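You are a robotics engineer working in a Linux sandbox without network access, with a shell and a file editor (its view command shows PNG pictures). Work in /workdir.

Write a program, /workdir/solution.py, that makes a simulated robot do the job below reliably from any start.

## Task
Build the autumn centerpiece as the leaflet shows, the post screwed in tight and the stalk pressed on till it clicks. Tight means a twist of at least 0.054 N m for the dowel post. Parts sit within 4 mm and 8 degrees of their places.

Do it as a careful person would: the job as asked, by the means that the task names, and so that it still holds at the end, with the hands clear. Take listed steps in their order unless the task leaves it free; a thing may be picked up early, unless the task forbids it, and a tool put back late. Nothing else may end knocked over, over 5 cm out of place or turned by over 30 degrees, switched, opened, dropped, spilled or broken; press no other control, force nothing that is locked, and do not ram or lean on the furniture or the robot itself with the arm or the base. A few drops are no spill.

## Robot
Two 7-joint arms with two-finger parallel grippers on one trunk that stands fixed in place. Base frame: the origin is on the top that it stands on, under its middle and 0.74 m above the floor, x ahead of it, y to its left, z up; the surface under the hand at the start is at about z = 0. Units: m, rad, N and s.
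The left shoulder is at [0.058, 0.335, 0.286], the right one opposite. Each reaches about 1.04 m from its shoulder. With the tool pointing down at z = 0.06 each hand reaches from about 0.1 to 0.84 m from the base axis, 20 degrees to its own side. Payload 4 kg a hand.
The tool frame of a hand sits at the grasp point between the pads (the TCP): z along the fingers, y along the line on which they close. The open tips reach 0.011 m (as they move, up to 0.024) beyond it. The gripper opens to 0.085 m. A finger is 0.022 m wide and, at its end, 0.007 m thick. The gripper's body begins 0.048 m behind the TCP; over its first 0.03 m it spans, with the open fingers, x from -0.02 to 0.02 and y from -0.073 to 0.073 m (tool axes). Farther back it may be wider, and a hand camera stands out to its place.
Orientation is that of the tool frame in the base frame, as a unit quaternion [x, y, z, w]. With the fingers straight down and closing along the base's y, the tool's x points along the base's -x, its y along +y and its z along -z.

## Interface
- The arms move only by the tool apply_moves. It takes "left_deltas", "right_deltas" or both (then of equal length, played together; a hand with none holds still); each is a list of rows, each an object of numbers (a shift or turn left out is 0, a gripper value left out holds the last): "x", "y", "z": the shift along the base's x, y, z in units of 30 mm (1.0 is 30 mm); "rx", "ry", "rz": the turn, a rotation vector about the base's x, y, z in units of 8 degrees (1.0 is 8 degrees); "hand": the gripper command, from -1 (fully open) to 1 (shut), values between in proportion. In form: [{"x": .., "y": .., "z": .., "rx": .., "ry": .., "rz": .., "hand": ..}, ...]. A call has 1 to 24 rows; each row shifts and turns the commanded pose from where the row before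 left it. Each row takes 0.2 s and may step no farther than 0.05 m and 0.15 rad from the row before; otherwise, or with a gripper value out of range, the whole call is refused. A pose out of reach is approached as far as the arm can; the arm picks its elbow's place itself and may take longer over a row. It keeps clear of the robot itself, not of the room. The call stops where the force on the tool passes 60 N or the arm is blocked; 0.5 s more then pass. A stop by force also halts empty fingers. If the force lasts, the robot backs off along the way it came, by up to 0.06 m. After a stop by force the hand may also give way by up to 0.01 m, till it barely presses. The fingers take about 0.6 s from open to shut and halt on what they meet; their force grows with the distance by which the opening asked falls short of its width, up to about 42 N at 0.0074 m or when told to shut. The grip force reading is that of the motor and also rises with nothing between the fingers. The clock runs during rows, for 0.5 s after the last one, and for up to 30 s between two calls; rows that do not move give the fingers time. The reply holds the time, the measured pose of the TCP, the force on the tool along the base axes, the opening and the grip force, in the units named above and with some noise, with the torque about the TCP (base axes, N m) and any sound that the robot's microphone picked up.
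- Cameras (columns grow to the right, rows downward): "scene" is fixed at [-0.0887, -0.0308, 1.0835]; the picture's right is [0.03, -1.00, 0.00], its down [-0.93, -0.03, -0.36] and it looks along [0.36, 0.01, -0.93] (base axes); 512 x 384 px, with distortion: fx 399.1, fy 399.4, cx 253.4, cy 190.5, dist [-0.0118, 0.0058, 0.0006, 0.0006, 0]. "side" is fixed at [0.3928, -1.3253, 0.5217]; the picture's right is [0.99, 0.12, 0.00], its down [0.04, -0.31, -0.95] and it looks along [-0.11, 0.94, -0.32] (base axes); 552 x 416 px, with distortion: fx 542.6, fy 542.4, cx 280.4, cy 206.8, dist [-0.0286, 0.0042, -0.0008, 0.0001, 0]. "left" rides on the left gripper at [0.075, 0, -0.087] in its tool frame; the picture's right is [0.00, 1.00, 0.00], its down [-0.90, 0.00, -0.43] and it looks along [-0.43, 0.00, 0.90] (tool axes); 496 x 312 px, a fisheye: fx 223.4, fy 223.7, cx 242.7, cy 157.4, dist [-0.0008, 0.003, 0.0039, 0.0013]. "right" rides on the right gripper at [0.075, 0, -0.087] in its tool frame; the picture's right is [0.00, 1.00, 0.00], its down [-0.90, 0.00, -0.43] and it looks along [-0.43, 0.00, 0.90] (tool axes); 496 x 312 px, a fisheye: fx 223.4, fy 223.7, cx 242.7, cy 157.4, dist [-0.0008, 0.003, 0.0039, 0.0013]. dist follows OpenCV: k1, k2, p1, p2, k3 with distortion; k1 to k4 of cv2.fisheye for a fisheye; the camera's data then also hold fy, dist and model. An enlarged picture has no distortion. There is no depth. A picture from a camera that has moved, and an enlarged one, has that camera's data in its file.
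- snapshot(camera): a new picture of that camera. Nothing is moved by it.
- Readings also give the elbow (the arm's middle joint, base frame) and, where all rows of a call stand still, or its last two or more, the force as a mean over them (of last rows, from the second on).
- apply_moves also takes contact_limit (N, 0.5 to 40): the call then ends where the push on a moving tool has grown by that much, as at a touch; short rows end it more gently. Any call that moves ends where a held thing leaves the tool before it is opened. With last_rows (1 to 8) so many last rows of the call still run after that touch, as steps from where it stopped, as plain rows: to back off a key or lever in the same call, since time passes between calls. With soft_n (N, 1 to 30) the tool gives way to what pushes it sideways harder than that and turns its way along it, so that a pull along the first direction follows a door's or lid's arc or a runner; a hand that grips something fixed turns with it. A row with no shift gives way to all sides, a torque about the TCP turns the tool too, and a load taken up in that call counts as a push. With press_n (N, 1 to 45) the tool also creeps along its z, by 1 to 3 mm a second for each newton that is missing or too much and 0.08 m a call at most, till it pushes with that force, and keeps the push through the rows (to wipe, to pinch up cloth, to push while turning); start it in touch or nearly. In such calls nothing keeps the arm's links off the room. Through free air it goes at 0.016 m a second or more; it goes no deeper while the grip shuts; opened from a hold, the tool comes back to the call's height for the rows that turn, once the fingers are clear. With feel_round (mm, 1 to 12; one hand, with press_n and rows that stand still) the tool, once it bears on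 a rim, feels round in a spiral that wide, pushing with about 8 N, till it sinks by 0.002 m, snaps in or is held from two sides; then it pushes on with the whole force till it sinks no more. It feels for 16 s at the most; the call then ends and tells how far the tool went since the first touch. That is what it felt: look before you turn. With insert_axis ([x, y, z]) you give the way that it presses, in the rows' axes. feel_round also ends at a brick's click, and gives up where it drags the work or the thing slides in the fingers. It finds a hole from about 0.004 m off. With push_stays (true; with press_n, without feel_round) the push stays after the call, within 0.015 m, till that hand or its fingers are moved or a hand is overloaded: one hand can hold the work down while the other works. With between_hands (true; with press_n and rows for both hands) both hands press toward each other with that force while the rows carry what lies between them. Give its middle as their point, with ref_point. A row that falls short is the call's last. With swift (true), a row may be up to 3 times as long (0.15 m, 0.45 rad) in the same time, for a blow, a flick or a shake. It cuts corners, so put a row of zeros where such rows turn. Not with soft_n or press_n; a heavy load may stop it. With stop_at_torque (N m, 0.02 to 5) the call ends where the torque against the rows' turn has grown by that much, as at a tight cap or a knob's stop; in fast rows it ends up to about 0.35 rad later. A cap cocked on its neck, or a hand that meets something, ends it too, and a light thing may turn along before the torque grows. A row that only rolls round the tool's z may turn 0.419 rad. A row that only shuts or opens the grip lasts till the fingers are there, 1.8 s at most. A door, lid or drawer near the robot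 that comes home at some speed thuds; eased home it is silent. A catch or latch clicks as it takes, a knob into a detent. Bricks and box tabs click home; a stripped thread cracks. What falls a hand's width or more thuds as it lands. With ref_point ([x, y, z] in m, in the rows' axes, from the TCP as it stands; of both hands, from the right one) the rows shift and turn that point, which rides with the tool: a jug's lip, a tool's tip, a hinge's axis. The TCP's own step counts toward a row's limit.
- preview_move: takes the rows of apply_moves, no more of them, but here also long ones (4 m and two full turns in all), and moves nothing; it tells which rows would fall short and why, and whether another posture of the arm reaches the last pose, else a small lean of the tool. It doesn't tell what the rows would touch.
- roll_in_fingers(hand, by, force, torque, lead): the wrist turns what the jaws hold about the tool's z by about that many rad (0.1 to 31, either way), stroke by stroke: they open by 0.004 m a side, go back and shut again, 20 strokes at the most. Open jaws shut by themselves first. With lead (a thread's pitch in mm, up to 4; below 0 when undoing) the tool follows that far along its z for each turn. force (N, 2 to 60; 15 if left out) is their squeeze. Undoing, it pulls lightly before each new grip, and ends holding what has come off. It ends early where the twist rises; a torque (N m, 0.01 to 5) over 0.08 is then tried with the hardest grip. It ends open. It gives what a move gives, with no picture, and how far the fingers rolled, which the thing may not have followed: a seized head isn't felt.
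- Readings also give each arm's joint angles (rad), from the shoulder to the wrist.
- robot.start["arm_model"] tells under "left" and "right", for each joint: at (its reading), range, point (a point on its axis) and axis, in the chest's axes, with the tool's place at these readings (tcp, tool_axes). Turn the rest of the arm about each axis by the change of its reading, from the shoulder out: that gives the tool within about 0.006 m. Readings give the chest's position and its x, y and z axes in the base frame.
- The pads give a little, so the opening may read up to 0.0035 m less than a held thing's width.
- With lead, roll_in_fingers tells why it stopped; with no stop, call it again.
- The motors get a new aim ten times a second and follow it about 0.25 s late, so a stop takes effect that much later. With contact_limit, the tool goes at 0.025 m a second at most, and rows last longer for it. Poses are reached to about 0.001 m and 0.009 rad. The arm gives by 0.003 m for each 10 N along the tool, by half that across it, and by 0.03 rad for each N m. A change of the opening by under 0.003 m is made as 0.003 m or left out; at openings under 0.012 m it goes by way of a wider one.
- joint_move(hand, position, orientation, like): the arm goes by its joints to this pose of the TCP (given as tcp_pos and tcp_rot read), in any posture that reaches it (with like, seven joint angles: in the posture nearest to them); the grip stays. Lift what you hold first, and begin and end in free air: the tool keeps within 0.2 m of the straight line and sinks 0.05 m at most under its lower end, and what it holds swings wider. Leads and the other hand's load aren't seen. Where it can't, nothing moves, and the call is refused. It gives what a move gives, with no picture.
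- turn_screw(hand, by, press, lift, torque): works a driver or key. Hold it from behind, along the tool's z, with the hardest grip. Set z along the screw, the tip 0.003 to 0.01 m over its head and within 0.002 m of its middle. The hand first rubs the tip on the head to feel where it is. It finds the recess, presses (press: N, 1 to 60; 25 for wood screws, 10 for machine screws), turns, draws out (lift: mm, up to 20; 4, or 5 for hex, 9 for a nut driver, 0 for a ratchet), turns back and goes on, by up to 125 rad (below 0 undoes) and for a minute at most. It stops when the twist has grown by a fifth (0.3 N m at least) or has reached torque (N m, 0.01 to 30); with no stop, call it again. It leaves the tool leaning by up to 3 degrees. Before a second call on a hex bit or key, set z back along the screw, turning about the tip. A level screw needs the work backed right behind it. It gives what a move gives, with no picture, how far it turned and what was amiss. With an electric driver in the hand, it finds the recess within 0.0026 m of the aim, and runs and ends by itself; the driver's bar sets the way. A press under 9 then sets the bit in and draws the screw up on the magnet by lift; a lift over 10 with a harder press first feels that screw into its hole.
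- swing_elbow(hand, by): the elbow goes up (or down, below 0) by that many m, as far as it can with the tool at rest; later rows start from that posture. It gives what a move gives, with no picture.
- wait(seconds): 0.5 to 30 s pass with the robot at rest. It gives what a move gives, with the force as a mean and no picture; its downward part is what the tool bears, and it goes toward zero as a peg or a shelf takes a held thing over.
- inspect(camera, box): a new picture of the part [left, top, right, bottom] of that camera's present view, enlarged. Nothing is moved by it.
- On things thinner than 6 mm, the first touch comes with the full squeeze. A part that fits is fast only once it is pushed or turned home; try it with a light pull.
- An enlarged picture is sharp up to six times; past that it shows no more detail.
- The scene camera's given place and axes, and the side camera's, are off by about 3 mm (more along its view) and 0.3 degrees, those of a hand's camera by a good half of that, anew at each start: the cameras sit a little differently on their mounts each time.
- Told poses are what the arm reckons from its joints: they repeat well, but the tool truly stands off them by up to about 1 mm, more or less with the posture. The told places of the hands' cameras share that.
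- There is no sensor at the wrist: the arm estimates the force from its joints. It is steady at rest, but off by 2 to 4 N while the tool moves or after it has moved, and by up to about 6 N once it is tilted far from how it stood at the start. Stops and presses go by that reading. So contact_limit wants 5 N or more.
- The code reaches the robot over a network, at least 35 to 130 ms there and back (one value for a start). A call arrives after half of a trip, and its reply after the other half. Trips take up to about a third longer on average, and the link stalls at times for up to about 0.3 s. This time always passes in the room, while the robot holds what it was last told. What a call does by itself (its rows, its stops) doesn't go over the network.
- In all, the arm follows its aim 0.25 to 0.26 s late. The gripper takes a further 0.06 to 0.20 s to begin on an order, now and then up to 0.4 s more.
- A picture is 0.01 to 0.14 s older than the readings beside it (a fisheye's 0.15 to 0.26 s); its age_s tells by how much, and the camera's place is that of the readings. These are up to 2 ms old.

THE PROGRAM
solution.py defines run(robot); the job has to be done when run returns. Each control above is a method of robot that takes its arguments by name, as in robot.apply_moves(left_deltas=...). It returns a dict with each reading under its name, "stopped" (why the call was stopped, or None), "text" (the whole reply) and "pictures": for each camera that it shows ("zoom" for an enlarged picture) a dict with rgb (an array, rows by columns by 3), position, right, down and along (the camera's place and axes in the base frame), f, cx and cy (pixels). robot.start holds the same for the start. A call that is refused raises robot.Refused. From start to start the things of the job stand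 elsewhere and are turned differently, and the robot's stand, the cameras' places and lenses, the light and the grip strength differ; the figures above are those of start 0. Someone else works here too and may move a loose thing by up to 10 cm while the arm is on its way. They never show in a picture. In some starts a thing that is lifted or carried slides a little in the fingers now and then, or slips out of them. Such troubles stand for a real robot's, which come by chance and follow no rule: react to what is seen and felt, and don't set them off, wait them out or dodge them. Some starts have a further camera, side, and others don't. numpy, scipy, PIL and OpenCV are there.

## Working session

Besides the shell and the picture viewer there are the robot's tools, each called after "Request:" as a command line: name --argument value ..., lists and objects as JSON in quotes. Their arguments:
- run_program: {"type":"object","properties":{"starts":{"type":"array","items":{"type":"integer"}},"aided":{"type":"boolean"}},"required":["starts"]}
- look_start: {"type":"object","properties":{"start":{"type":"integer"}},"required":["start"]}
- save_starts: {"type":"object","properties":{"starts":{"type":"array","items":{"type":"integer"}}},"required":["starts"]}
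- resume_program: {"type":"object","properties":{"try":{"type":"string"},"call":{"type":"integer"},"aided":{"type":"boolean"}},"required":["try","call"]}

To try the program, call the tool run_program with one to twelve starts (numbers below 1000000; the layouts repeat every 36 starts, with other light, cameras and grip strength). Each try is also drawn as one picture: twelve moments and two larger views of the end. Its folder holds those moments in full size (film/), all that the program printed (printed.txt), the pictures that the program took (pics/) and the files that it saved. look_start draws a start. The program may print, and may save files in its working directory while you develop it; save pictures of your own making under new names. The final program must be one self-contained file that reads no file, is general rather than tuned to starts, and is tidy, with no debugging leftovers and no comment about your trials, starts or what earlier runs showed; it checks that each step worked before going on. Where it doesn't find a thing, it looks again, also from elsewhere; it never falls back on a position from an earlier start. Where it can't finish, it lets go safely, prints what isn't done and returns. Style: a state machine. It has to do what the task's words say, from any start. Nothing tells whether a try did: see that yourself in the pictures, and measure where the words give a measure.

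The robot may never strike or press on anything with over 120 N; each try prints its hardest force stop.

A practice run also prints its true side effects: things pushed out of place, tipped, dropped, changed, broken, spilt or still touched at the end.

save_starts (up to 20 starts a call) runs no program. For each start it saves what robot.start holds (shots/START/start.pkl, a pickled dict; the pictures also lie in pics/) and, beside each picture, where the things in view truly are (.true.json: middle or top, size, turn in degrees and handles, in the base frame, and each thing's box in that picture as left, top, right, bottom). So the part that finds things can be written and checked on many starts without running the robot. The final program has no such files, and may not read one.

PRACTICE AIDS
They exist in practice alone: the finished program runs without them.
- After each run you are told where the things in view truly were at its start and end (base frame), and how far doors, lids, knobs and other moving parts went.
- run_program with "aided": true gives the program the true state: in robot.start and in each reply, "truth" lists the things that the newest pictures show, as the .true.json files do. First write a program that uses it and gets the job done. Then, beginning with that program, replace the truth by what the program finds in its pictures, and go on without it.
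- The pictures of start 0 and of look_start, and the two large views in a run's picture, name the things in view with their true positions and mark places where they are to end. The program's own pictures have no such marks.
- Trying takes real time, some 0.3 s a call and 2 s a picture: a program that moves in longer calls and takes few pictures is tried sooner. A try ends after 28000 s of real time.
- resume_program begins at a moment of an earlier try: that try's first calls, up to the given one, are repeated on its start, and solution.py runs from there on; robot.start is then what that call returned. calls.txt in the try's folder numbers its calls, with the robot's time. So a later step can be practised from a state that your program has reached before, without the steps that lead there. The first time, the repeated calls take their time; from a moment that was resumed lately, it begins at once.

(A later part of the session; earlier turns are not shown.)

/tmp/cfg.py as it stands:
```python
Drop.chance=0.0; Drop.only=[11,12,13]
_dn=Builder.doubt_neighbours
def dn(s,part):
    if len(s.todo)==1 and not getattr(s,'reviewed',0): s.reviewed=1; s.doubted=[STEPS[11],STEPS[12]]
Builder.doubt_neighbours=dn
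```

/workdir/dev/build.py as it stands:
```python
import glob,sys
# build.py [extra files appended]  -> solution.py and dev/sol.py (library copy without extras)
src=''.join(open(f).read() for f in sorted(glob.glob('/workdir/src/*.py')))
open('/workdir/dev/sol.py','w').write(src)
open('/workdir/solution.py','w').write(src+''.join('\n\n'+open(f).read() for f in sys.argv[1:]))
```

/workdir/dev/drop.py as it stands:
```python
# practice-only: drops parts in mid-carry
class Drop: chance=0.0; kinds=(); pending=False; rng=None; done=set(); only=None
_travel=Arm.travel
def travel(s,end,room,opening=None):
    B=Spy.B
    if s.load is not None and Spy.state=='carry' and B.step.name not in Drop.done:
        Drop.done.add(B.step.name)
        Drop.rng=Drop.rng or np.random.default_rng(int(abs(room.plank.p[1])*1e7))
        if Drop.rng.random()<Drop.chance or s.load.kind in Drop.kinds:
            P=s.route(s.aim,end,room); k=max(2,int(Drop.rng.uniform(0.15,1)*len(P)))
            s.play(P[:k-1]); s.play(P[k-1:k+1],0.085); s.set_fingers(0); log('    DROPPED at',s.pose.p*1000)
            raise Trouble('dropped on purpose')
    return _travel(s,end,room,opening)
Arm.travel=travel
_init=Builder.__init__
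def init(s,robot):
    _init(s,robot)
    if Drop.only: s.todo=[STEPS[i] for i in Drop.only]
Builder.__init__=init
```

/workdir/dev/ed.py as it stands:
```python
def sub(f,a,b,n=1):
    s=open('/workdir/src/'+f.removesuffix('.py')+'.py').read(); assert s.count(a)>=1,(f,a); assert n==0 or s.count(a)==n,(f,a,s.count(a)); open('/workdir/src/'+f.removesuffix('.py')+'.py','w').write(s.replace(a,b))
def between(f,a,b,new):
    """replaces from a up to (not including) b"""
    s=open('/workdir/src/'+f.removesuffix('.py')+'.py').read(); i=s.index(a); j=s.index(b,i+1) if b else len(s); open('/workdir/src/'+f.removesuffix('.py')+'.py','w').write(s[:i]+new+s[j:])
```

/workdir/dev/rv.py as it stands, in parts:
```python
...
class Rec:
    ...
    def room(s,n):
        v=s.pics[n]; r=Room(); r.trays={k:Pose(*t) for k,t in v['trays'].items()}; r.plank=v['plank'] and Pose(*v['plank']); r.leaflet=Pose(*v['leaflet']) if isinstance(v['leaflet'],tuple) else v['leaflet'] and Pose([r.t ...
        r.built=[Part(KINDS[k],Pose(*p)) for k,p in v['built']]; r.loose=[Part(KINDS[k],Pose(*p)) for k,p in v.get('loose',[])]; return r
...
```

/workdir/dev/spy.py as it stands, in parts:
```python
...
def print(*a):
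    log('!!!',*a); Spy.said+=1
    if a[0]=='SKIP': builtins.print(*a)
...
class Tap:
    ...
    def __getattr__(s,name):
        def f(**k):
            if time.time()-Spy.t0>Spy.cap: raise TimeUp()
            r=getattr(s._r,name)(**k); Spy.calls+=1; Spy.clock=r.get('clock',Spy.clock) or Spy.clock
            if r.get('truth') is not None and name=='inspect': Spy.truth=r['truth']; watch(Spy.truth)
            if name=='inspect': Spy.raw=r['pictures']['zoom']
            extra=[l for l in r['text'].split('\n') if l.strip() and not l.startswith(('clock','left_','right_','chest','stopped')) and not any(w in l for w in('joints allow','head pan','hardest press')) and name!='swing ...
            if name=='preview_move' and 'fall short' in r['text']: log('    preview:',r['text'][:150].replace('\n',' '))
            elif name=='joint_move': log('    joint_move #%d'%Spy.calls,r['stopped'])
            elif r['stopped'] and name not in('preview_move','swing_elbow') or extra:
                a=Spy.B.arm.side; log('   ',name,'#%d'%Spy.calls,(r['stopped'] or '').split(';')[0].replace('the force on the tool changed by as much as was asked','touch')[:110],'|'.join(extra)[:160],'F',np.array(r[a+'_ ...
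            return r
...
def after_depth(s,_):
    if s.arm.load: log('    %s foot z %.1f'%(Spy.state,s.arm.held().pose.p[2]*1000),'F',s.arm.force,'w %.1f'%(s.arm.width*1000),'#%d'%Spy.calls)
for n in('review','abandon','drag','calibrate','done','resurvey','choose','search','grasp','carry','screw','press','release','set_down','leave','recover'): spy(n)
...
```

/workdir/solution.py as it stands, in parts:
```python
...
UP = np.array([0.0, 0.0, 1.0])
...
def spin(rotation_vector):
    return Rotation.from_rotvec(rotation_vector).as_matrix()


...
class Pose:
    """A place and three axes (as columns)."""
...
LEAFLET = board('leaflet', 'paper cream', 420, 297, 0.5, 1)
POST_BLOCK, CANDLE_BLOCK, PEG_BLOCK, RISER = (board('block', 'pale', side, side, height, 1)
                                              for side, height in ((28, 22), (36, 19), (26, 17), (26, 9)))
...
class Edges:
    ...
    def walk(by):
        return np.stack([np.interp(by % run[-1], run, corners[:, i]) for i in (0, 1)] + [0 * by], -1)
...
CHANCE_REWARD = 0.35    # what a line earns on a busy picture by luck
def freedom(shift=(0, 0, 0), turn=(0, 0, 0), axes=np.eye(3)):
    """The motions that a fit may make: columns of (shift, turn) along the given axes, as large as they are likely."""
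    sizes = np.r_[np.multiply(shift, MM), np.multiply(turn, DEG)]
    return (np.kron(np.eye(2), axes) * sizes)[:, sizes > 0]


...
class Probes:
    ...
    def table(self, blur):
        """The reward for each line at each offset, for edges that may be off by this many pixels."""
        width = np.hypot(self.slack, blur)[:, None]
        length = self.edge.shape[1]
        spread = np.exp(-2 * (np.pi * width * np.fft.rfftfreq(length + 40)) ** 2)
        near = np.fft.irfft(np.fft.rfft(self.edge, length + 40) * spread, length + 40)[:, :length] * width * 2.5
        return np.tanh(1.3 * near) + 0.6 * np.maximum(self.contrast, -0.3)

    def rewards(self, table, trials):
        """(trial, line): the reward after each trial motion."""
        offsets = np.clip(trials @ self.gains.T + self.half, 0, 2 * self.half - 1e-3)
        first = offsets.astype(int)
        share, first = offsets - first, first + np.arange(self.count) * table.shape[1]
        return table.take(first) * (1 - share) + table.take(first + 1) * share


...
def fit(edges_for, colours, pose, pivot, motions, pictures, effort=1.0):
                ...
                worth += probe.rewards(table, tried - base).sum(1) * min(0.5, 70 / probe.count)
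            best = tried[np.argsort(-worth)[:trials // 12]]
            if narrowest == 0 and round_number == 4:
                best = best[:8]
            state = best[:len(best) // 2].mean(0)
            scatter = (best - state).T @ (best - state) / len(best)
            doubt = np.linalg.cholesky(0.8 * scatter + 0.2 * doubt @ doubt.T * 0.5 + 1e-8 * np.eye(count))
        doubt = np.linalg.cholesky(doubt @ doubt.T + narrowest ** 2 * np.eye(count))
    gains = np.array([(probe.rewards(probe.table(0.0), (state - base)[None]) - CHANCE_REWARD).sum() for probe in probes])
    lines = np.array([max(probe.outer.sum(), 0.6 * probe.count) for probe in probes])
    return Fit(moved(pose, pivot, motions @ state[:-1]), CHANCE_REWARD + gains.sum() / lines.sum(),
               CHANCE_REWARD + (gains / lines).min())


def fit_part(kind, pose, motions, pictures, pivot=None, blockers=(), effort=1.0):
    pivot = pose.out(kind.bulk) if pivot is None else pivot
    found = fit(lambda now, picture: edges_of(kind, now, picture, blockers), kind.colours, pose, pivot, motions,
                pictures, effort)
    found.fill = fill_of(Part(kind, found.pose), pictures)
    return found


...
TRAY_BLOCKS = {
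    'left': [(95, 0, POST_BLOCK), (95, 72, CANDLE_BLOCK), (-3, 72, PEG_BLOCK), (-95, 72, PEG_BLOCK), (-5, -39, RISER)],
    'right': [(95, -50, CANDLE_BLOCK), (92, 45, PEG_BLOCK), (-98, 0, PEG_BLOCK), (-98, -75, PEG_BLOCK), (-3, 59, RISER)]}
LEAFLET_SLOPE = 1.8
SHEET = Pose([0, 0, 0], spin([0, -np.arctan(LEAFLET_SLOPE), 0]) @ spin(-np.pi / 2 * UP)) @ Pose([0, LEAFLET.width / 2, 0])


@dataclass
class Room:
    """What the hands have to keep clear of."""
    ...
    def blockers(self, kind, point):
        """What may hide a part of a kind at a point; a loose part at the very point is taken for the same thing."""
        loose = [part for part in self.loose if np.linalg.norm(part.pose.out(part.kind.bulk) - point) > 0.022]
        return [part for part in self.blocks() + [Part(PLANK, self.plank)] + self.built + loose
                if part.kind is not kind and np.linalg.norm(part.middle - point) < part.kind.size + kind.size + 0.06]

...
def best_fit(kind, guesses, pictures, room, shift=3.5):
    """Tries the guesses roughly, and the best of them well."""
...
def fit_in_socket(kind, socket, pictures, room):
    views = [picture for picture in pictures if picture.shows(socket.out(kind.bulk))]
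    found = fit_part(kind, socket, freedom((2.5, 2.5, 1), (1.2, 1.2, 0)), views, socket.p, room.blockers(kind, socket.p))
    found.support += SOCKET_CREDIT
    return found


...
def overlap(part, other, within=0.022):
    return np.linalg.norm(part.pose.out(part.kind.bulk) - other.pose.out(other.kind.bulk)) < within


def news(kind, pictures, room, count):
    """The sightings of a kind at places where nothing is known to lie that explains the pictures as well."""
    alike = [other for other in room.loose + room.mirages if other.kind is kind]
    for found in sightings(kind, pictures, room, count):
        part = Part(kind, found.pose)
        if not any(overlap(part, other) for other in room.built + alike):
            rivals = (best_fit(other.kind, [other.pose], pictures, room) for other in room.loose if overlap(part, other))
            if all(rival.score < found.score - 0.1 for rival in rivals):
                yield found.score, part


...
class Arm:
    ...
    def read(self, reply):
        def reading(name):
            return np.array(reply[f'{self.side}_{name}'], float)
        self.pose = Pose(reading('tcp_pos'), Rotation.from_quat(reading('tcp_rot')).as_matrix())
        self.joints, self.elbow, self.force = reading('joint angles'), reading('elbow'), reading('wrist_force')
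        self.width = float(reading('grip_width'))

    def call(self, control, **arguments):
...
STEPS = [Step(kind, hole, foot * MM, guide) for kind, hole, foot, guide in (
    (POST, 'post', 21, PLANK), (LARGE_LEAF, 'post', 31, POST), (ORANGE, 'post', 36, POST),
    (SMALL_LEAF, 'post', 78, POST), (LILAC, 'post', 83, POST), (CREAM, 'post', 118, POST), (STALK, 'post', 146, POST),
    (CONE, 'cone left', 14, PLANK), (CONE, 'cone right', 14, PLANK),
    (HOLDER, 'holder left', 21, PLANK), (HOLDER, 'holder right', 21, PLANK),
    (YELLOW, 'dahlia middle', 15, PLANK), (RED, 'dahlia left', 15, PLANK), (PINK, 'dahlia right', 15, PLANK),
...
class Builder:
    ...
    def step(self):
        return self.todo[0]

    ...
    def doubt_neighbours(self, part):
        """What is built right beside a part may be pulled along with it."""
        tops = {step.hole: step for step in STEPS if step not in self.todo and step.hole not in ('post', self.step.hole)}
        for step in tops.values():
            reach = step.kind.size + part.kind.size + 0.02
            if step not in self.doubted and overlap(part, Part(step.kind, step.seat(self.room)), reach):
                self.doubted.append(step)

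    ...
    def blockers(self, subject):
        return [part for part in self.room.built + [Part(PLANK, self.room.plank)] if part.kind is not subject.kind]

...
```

```bash
cd /workdir; cat src/f_plan.py; awk 'length>120{print FILENAME":"FNR": "length}' src/*.py
```

```text
# ---------------------------------------------------------------- choosing viewpoints and grips

STRIDE = 0.045          # to either side, between two looks at one thing
DRAG = 0.05             # how far a part is dragged out of a tight spot
ALL_TILTS = np.array([0, 20, -20, 45, -45, 60, -60, 75, -75, 90, -90, 105, -105, 120, -120, 135, -135]) * DEG


@dataclass(eq=False)
class Grip:
    price: float
    pose: Pose             # of the tool in the part's frame
    width: float           # between the pads
    span: float            # that the fingers have to pass
    point: np.ndarray      # of the part's axis, midway between the pads


@dataclass
class Option:
    """A pose of the tool that is free and within reach."""
    cost: float
    pose: Pose
    opening: float = OPEN
    drop: float = 0.0      # how far over its seat the part is let go
    grip: Grip = None


@dataclass
class Plan:
    cost: float
    pick: Option
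    place: Option


def nearby(prisms, point, reach=0.35):
    return prisms[[beside(point, obstacle) < reach for obstacle in prisms]]


def crowding(arm, room, balls, places, axes, prisms, gap=0.0005):
    """For each pose, a cost for narrow gaps and strained postures; infinite where the hand doesn't fit."""
    lifted = np.c_[places[:, :2], np.maximum(places[:, 2] + 0.04, np.minimum(places[:, 2] + 0.1, 0.26))]
    cost = arm.posture(places, axes).strain(room) + arm.posture(lifted, axes).strain(room)
    able = np.isfinite(cost)
    if able.any():
        gaps = clearances(*placed_balls(balls, places[able], axes[able]), prisms)
        cost[able] += np.where(gaps.min(1) < gap, np.inf, 3 * np.exp(-np.maximum(gaps, 0) / 0.004).sum(1))
    return cost


def options_of(costs, places, axes, **details):
    return [Option(costs[i], Pose(places[i], axes[i]), **details) for i in np.flatnonzero(np.isfinite(costs))]


def distinct(options, count):
    """The cheapest options that differ in their direction."""
    kept = []
    for option in sorted(options, key=lambda option: option.cost):
        if len(kept) < count and all(option.pose.axes[:, 1] @ other.pose.axes[:, 1] < 0.9 for other in kept):
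            kept.append(option)
    return kept


def viewpoints(arm, room, point, distance, leans, stride=0.0, subject=None):
    """Tool poses from which the camera sees a point, also from a stride to either side, best first."""
    yaws, options = np.arange(0, 360, 15) * DEG, []
    prisms, balls = nearby(room.obstacles(), point, 0.5), arm.balls()
    others = [part for part in room.loose + room.built
              if part is not subject and np.linalg.norm(part.middle - point) < 0.2]
    around = point + 0.018 * heading(np.arange(6) * 60 * DEG)
    for rank, lean in enumerate(leans):
        axes = tool_axes(yaws, lean - 15 * DEG)
        eyes = point - distance * (heading(yaws) * np.sin(lean) - UP * np.cos(lean))
        places = eyes - axes @ arm.mount.p
        costs = 0.7 * rank + 0.1 * abs(arm.posture(places, axes).twist - arm.joints[6])
        for step in {-stride, stride}:
            costs += crowding(arm, room, balls, places + step * axes[..., 1], axes, prisms, gap=0.02)
            for i in np.flatnonzero(np.isfinite(costs)):
                eye = eyes[i] + step * axes[i, :, 1]
                costs[i] += 5 * room.hidden(eye, point) + 4 * sum(part.covers(eye, around).mean() for part in others)
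        options += options_of(costs, places, axes)
    return [option.pose for option in distinct(options, 6)]


def peeks(arm, room, pose, point, side):
    """Tool poses to one side of the given one from which a loaded hand sees round a point, best first."""
    across = unit(pose.axes[:, 1] * [1, 1, 0])
    around = np.vstack([point + radius * heading(np.arange(8) * 45 * DEG) - depth * UP
                        for radius, depth in ((0.007, 0.0), (0.007, 0.012), (0.015, 0.0), (0.025, 0.0))])
    others = [part for part in room.built if np.linalg.norm((part.middle - point)[:2]) > 0.01]
    options = []
    for aside in (0.03, 0.045, 0.06):
        for ahead in (0.0, 0.025, -0.025, 0.05, -0.05, 0.075, -0.075):
            peek = arm.clear_of(room, pose.shifted(side * aside * across + ahead * np.cross(UP, across)))
            seen = arm.would_see(peek, around)
            for part in others:
                seen &= ~part.covers(peek.out(arm.mount.p), around)
            cost = 4 * np.linalg.norm(peek.p - pose.p) - 6 * min(aside, STRIDE) - 2 * seen.mean()
            options.append(Option(cost + 0.3 * arm.posture(peek.p, peek.axes).strain(room), peek))
    return [option.pose for option in sorted(options, key=lambda option: option.cost) if np.isfinite(option.cost)]


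def turns_of(kind):
    """The turns about its axis that leave a part looking the same."""
    return spin(np.multiply.outer([0, np.pi] if kind.flat else np.arange(0, 360, 7.5) * DEG, UP))


def grips_of(kind, awkward=False):
    """The grips on a kind, cheapest first. Awkward ones hold it at any tilt, off its middle or by its ends."""
    sides = (kind.width, kind.width if kind.flat else 2 * kind.radius, kind.grip_at * UP)
    holds = [(0.3 * rank, tool_axes(0.0, tilt), *sides) for rank, tilt in enumerate(kind.tilts)]
    if awkward:
        holds += [(5.0, tool_axes(0.0, tilt), *sides) for tilt in ALL_TILTS if tilt not in kind.tilts]
    if awkward and not kind.flat and kind.height < 0.045:
        ends = (kind.height, kind.height + 0.002, kind.height / 2 * UP)
        holds += [(5.0, spin([turn, 0, 0]), *ends) for turn in (np.pi / 2, -np.pi / 2)]
    grips = []
    for price, axes, width, span, point in holds:
        for depth in {kind.grip_depth, min(kind.grip_depth, 0.004), 0.0015, -0.002 if awkward else 0.0015}:
            for slide in (0.0, 0.006, -0.006, 0.011, -0.011) if awkward else (0.0,):
                place = point + axes @ [slide, 0, depth - fingertip(width)]
                cost = price + 3 * (1 - depth / kind.grip_depth) + 4 * (depth < 0) + 400 * abs(slide)
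                grips.append(Grip(cost, Pose(place, axes), width, span, point))
    return sorted(grips, key=lambda grip: grip.price)


def tool_poses(kind, pose, grip):
    """Places and axes of the tool for a grip on a part, all round it."""
    frames = pose.axes @ turns_of(kind)
    return pose.p + frames @ grip.pose.p, frames @ grip.pose.axes


def pick_options(arm, room, part, grips):
    """For each grip that can be had on a part, a few ways to take it."""
    prisms = nearby(room.obstacles(without=part), part.middle)
    for grip in grips:
        places, axes = tool_poses(part.kind, part.pose, grip)
        able = (abs(axes[:, 2, 1]) < 0.27) & (axes[:, 2, 2] < -0.5)
        places, axes, options = places[able], axes[able], []
        for spare, price in ((0.005, 1.5), (0.009, 0.5), (0.016, 0.0)):
            if len(places):
                opening = min(grip.span + spare, OPEN)
                balls = np.vstack([hand_balls(opening), hand_balls(grip.width, tips_only=True)])
                costs = crowding(arm, room, balls, places, axes, prisms) + grip.price + price + 4 * abs(axes[:, 2, 1])
                options += options_of(costs, places, axes, opening=opening, grip=grip)
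                places, axes = places[np.isfinite(costs)], axes[np.isfinite(costs)]
        if options:
            yield distinct(options, 4)


def place_options(arm, room, kind, grip, seat, without=None, gap=0.0005):
    """The ways to hold a part at a seat. Rings may be let go high up, and pegs once they are half in."""
    places, axes = tool_poses(kind, seat, grip)
    opening = min(grip.span + 0.008, OPEN)
    balls = np.vstack([hand_balls(grip.width), hand_balls(opening)])
    prisms = nearby(room.obstacles(without), seat.p)
    highest, price = (kind.enters / 2, 600) if kind.enters else (0.012, 150)
    options = []
    for drop in (0.0,) if kind in (POST, STALK) else np.arange(0, highest + 0.001, 0.004):
        costs = crowding(arm, room, balls, places + drop * UP, axes, prisms, gap) + price * drop
        options += options_of(costs, places + drop * UP, axes, opening=opening, drop=drop)
    return options


def plans(arm, room, part, seat, ways_to_pick):
    """Ways to take a part to a seat in one grip, best first."""
    found = []
    for picks in ways_to_pick:
        for place in distinct(place_options(arm, room, part.kind, picks[0].grip, seat, part), 4):
            for pick in picks:
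                twists = [arm.posture(option.pose.p, option.pose.axes).twist for option in (pick, place)]
                found.append(Plan(pick.cost + place.cost + 0.03 * abs(twists[0] - twists[1]), pick, place))
        if len(found) > 12 and min(plan.cost for plan in found) < picks[0].grip.price + 1:
            break
    return sorted(found, key=lambda plan: plan.cost)


def ways_out(arm, room, part, prisms):
    """(cost, way): the level directions in which a part can slide, and how cramped it would lie then."""
    body, walls = part_balls(part), prisms[prisms[:, -1] > room.floor(part.middle) + 0.003]
    for way in heading(np.arange(0, 360, 20) * DEG):
        gaps = clearances(body[:, :3] + np.linspace(0 * way, DRAG * way, 6)[:, None], body[:, 3], walls)
        if gaps.min() > min(gaps[0].min(), 0) - 0.002:
            distance = np.linalg.norm((part.middle + DRAG * way - arm.shoulder)[:2])
            yield 5 * np.exp(-gaps[-1] / 0.02).sum() + 40 * abs(distance - 0.38), way


def drags(arm, room, part):
    """(option, way): the fingers pinch a part anyhow and drag it that way, or push it there shut."""
    bulk, prisms = part.pose.out(part.kind.bulk), nearby(room.obstacles(without=part), part.middle)
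    skin, ways = part.pose.out(part.kind.skin) - bulk, sorted(ways_out(arm, room, part, prisms), key=lambda way: way[0])
    low = np.r_[bulk[:2], room.floor(bulk) + max(0.3 * (bulk[2] - room.floor(bulk)), 0.0015)]
    holds = []
    for yaw in np.arange(0, 360, 15) * DEG:
        across = np.cross(UP, heading(yaw))
        first, last = np.sort(skin @ across)[[0, -1]]
        if last - first + 0.01 < OPEN:
            holds.append((0, yaw, last - first + 0.01, low + (first + last) / 2 * across, ways[:4]))
    for cramped, way in ways:
        holds += [(8, np.arctan2(way[1], way[0]) + turn, 0.0, low + ((skin @ way).min() - 0.015) * way, [(cramped, way)])
                  for turn in np.arange(4) * np.pi / 2]
    tilts, asides = (grid.ravel() for grid in np.meshgrid(np.arange(-45, 60, 15) * DEG, (0, 0.007, -0.007)))
    for price, yaw, opening, point, onward in holds:
        axes, balls = np.array([tool_axes(yaw, tilt) for tilt in tilts]), hand_balls(opening)
        tips = axes @ hand_balls(max(opening - 0.012, 0), tips_only=True)[:, :3].T
        places = point + np.outer(asides, heading(yaw)) - np.c_[tips[:, :2].mean(2), tips[:, 2].min(1)]
        costs = crowding(arm, room, balls, places, axes, prisms) + price + 300 * abs(asides)
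        for start in distinct(options_of(costs, places, axes, opening=opening), 1):
            for cramped, way in onward:
                stroke = start.pose.p + np.linspace(0 * way, DRAG * way, 5)
                if np.isfinite(crowding(arm, room, balls, stroke, np.array([start.pose.axes] * 5), prisms)).all():
                    yield replace(start, cost=start.cost + cramped), way


def free_places(arm, room, without, count):
    """The roomiest places on the table or a tray within the arm's easy reach."""
    xs, ys = np.meshgrid(np.arange(0.14, 0.5, 0.02), np.arange(-0.5, 0.5, 0.02))
    points = np.c_[xs.ravel(), ys.ravel(), np.zeros(xs.size)]
    room_around = np.full(len(points), 0.1)
    for obstacle in room.obstacles(without)[1:]:
        side = beside(points, obstacle)
        room_around = np.minimum(room_around, 2 * abs(side) if obstacle[-1] <= TRAY.height else side)
    between = (points[:, 1] < room.trays['left'].p[1] + 0.1) & (points[:, 1] > room.trays['right'].p[1] - 0.1)
    distance = np.linalg.norm((points - arm.shoulder)[:, :2], axis=1)
    worth = np.where(between, room_around - 0.15 * abs(distance - 0.38), -1)
    places = []
    for point in points[np.argsort(-worth)]:
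        if len(places) < count and all(np.linalg.norm(point[:2] - other[:2]) > 0.08 for other in places):
            places.append(point + room.floor(point) * UP)
    return places


def stopovers(arm, room, part, anyhow=False):
    """Poses in which a part may be set down to be taken with a better grip; if need be, ones in which it tips over."""
    kind, places = part.kind, free_places(arm, room, part, 3)
    if kind.flat:
        risers = [riser for riser in room.risers()
                  if all(np.linalg.norm(other.middle - riser.p) > 0.06 for other in room.loose if other is not part)]
        return risers + [Pose(place + 0.012 * UP, spin(yaw * UP)) for place in places * anyhow for yaw in (0, np.pi / 2)]
    poses = [Pose(place) for place in places] if kind.profile[0, 1] > 0.007 else []
    for lean in [kind.rests[1]] * int(kind.rests[1] > 60 * DEG) + [40 * DEG, 135 * DEG] * anyhow:
        for place in places:
            for yaw in np.arange(0, 360, 60) * DEG:
                axes = spin(yaw * UP) @ spin([0, lean, 0])
                poses.append(Pose(place + kind.depth_under(lean) * UP - axes @ kind.bulk, axes))
    return poses
src/c_vision.py:308: 121
src/d1_room.py:116: 121
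src/d1_room.py:118: 122
src/d2_find.py:196: 121
src/d2_find.py:285: 121
src/f_plan.py:200: 121
src/f_plan.py:239: 121
src/g_job.py:437: 121
```

```bash
cd /workdir/dev; python3 - <<'EOF'
from ed import *
sub('c_vision',"""    gains = np.array([(probe.rewards(probe.table(0.0), (state - base)[None]) - CHANCE_REWARD).sum() for probe in probes])
""","""    rewards = [probe.rewards(probe.table(0.0), (state - base)[None]) for probe in probes]
    gains = np.array([(reward - CHANCE_REWARD).sum() for reward in rewards])
""")
sub('d1_room',"""    'left': [(95, 0, POST_BLOCK), (95, 72, CANDLE_BLOCK), (-3, 72, PEG_BLOCK), (-95, 72, PEG_BLOCK), (-5, -39, RISER)],
    'right': [(95, -50, CANDLE_BLOCK), (92, 45, PEG_BLOCK), (-98, 0, PEG_BLOCK), (-98, -75, PEG_BLOCK), (-3, 59, RISER)]}
LEAFLET_SLOPE = 1.8
SHEET = Pose([0, 0, 0], spin([0, -np.arctan(LEAFLET_SLOPE), 0]) @ spin(-np.pi / 2 * UP)) @ Pose([0, LEAFLET.width / 2, 0])
""","""    'left': [(95, 0, POST_BLOCK), (95, 72, CANDLE_BLOCK), (-3, 72, PEG_BLOCK), (-95, 72, PEG_BLOCK),
             (-5, -39, RISER)],
    'right': [(95, -50, CANDLE_BLOCK), (92, 45, PEG_BLOCK), (-98, 0, PEG_BLOCK), (-98, -75, PEG_BLOCK),
              (-3, 59, RISER)]}
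LEAFLET_SLOPE = 1.8
SHEET = (Pose([0, 0, 0], spin([0, -np.arctan(LEAFLET_SLOPE), 0]) @ spin(-np.pi / 2 * UP))
         @ Pose([0, LEAFLET.width / 2, 0]))
""")
sub('d2_find',"""    found = fit_part(kind, socket, freedom((2.5, 2.5, 1), (1.2, 1.2, 0)), views, socket.p, room.blockers(kind, socket.p))
""","""    motions = freedom((2.5, 2.5, 1), (1.2, 1.2, 0))
    found = fit_part(kind, socket, motions, views, socket.p, room.blockers(kind, socket.p))
""")
sub('d2_find',"""            rivals = (best_fit(other.kind, [other.pose], pictures, room) for other in room.loose if overlap(part, other))
            if all(rival.score < found.score - 0.1 for rival in rivals):
""","""            rivals = [other for other in room.loose if overlap(part, other)]
            if all(best_fit(rival.kind, [rival.pose], pictures, room).score < found.score - 0.1 for rival in rivals):
""")
sub('f_plan',"""        holds += [(8, np.arctan2(way[1], way[0]) + turn, 0.0, low + ((skin @ way).min() - 0.015) * way, [(cramped, way)])
                  for turn in np.arange(4) * np.pi / 2]
""","""        behind, yaw = low + ((skin @ way).min() - 0.015) * way, np.arctan2(way[1], way[0])
        holds += [(8, yaw + turn, 0.0, behind, [(cramped, way)]) for turn in np.arange(4) * np.pi / 2]
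""")
sub('f_plan',"""        return risers + [Pose(place + 0.012 * UP, spin(yaw * UP)) for place in places * anyhow for yaw in (0, np.pi / 2)]
""","""        return risers + [Pose(place + 0.012 * UP, spin(yaw * UP))
                         for place in places * anyhow for yaw in (0, np.pi / 2)]
""")
sub('g_job',"""        tops = {step.hole: step for step in STEPS if step not in self.todo and step.hole not in ('post', self.step.hole)}
""","""        tops = {step.hole: step for step in STEPS
                if step not in self.todo and step.hole not in ('post', self.step.hole)}
""")
sub('e_arm',"""        self.joints, self.elbow, self.force = reading('joint angles'), reading('elbow'), reading('wrist_force')
        self.width = float(reading('grip_width'))
""","""        self.joints, self.elbow, self.width = reading('joint angles'), reading('elbow'), float(reading('grip_width'))
""")
sub('../dev/spy',"'F',s.arm.force,","'F',Spy.F[s.arm.side],")
sub('../dev/spy',"""            if name=='inspect': Spy.raw""","""            if 'left_wrist_force' in r: Spy.F={a:np.array(r[a+'_wrist_force']) for a in('left','right')}
            if name=='inspect': Spy.raw""")
EOF
cd ..; python3 dev/build.py; awk 'length>120{print FILENAME":"FNR": "length}' src/*.py
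python3 - <<'EOF'
import ast,re,collections
src=open('/workdir/solution.py').read(); t=ast.parse(src)
words=collections.Counter(re.findall(r'[A-Za-z_]\w*',src))
for n in ast.walk(t):
    if isinstance(n,(ast.FunctionDef,ast.ClassDef)) and words[n.name]<2: print('unused def',n.name)
    if isinstance(n,ast.Name) and isinstance(n.ctx,ast.Store) and words[n.id]<2: print('unused name',n.id,n.lineno)
    if isinstance(n,ast.Attribute) and isinstance(n.ctx,ast.Store) and words[n.attr]<2: print('unused attr',n.attr)
# unused locals and args
for f in ast.walk(t):
    if isinstance(f,ast.FunctionDef):
        loads={n.id for n in ast.walk(f) if isinstance(n,ast.Name) and isinstance(n.ctx,ast.Load)}
        for n in ast.walk(f):
            if isinstance(n,ast.Name) and isinstance(n.ctx,ast.Store) and n.id not in loads and n.id!='_': print('local',f.name,n.id)
        for a in f.args.args:
            if a.arg not in loads and a.arg not in('self','cls'): print('arg',f.name,a.arg)
EOF
python3 -m pyflakes solution.py 2>&1 | head; cat dev/sum.py
```

```text
unused def __matmul__
python3.13: No module named pyflakes
# compact summary of the logs of a run: python3 dev/sum.py 018 [starts]
import sys,glob,re,itertools
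dirs=sorted(glob.glob(f'/workdir/runs/{sys.argv[1]}_start*'),key=lambda d:int(d.split('start')[-1]))
for d in dirs:
    s=d.split('start')[-1]
    import os
    if not os.path.exists(d+"/log.txt"): print("#",s,"no log"); continue
    if len(sys.argv)>2 and s not in sys.argv[2].split(','): continue
    step=''; ev={}; end=''
    for l in open(d+'/log.txt'):
        t=l[6:].strip()
        if t.startswith('=='): step=t[3:].split(' #')[0].replace(' at post','').replace(' pumpkin',''); step=step.split(' at ')[-1] if ' at ' in step and not step.startswith(('candle','post')) else step.replace('at holder ','')
        elif t.startswith('!!!') and 'not done' not in t:
            m=re.sub(r'the (large |small |orange |lilac |cream |red |yellow |pink )?(post|leaf|pumpkin|stalk|cone|holder|dahlia|candle) ','',t[4:]); m=re.sub(r'stopped in row \d+ \(\w+ hand\): ','',m); m=re.sub(r'the \w+ arm was stopped on its way','STOP',m)
            ev.setdefault(step,[]).append(m.replace('the force on the tool changed by as much as was asked','touch').split(';')[0][:44])
        elif t.startswith('~~'): ev.setdefault(step,[]).append('~'+t[9:].split(' [')[0].split(' ')[-1])
        elif t.startswith(('END','Traceback')): end=l.strip()[:40]
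    print('#',s,end)
    for k,v in ev.items():
        c={}
        for m in v: c[m]=c.get(m,0)+1
        print('   ',k,'|','; '.join(m+(' x%d'%n if n>1 else '') for m,n in c.items()))
```

```bash
cd /workdir; echo 'Drop.chance=0.15; Spy.cap=4500' > /tmp/cfg.py; python3 dev/build.py dev/spy.py dev/drop.py /tmp/cfg.py; df -h /workdir | tail -1; du -sh runs
```

```text
/dev/vda        252G  9.4G   72G  12% /
7.5G	runs
```

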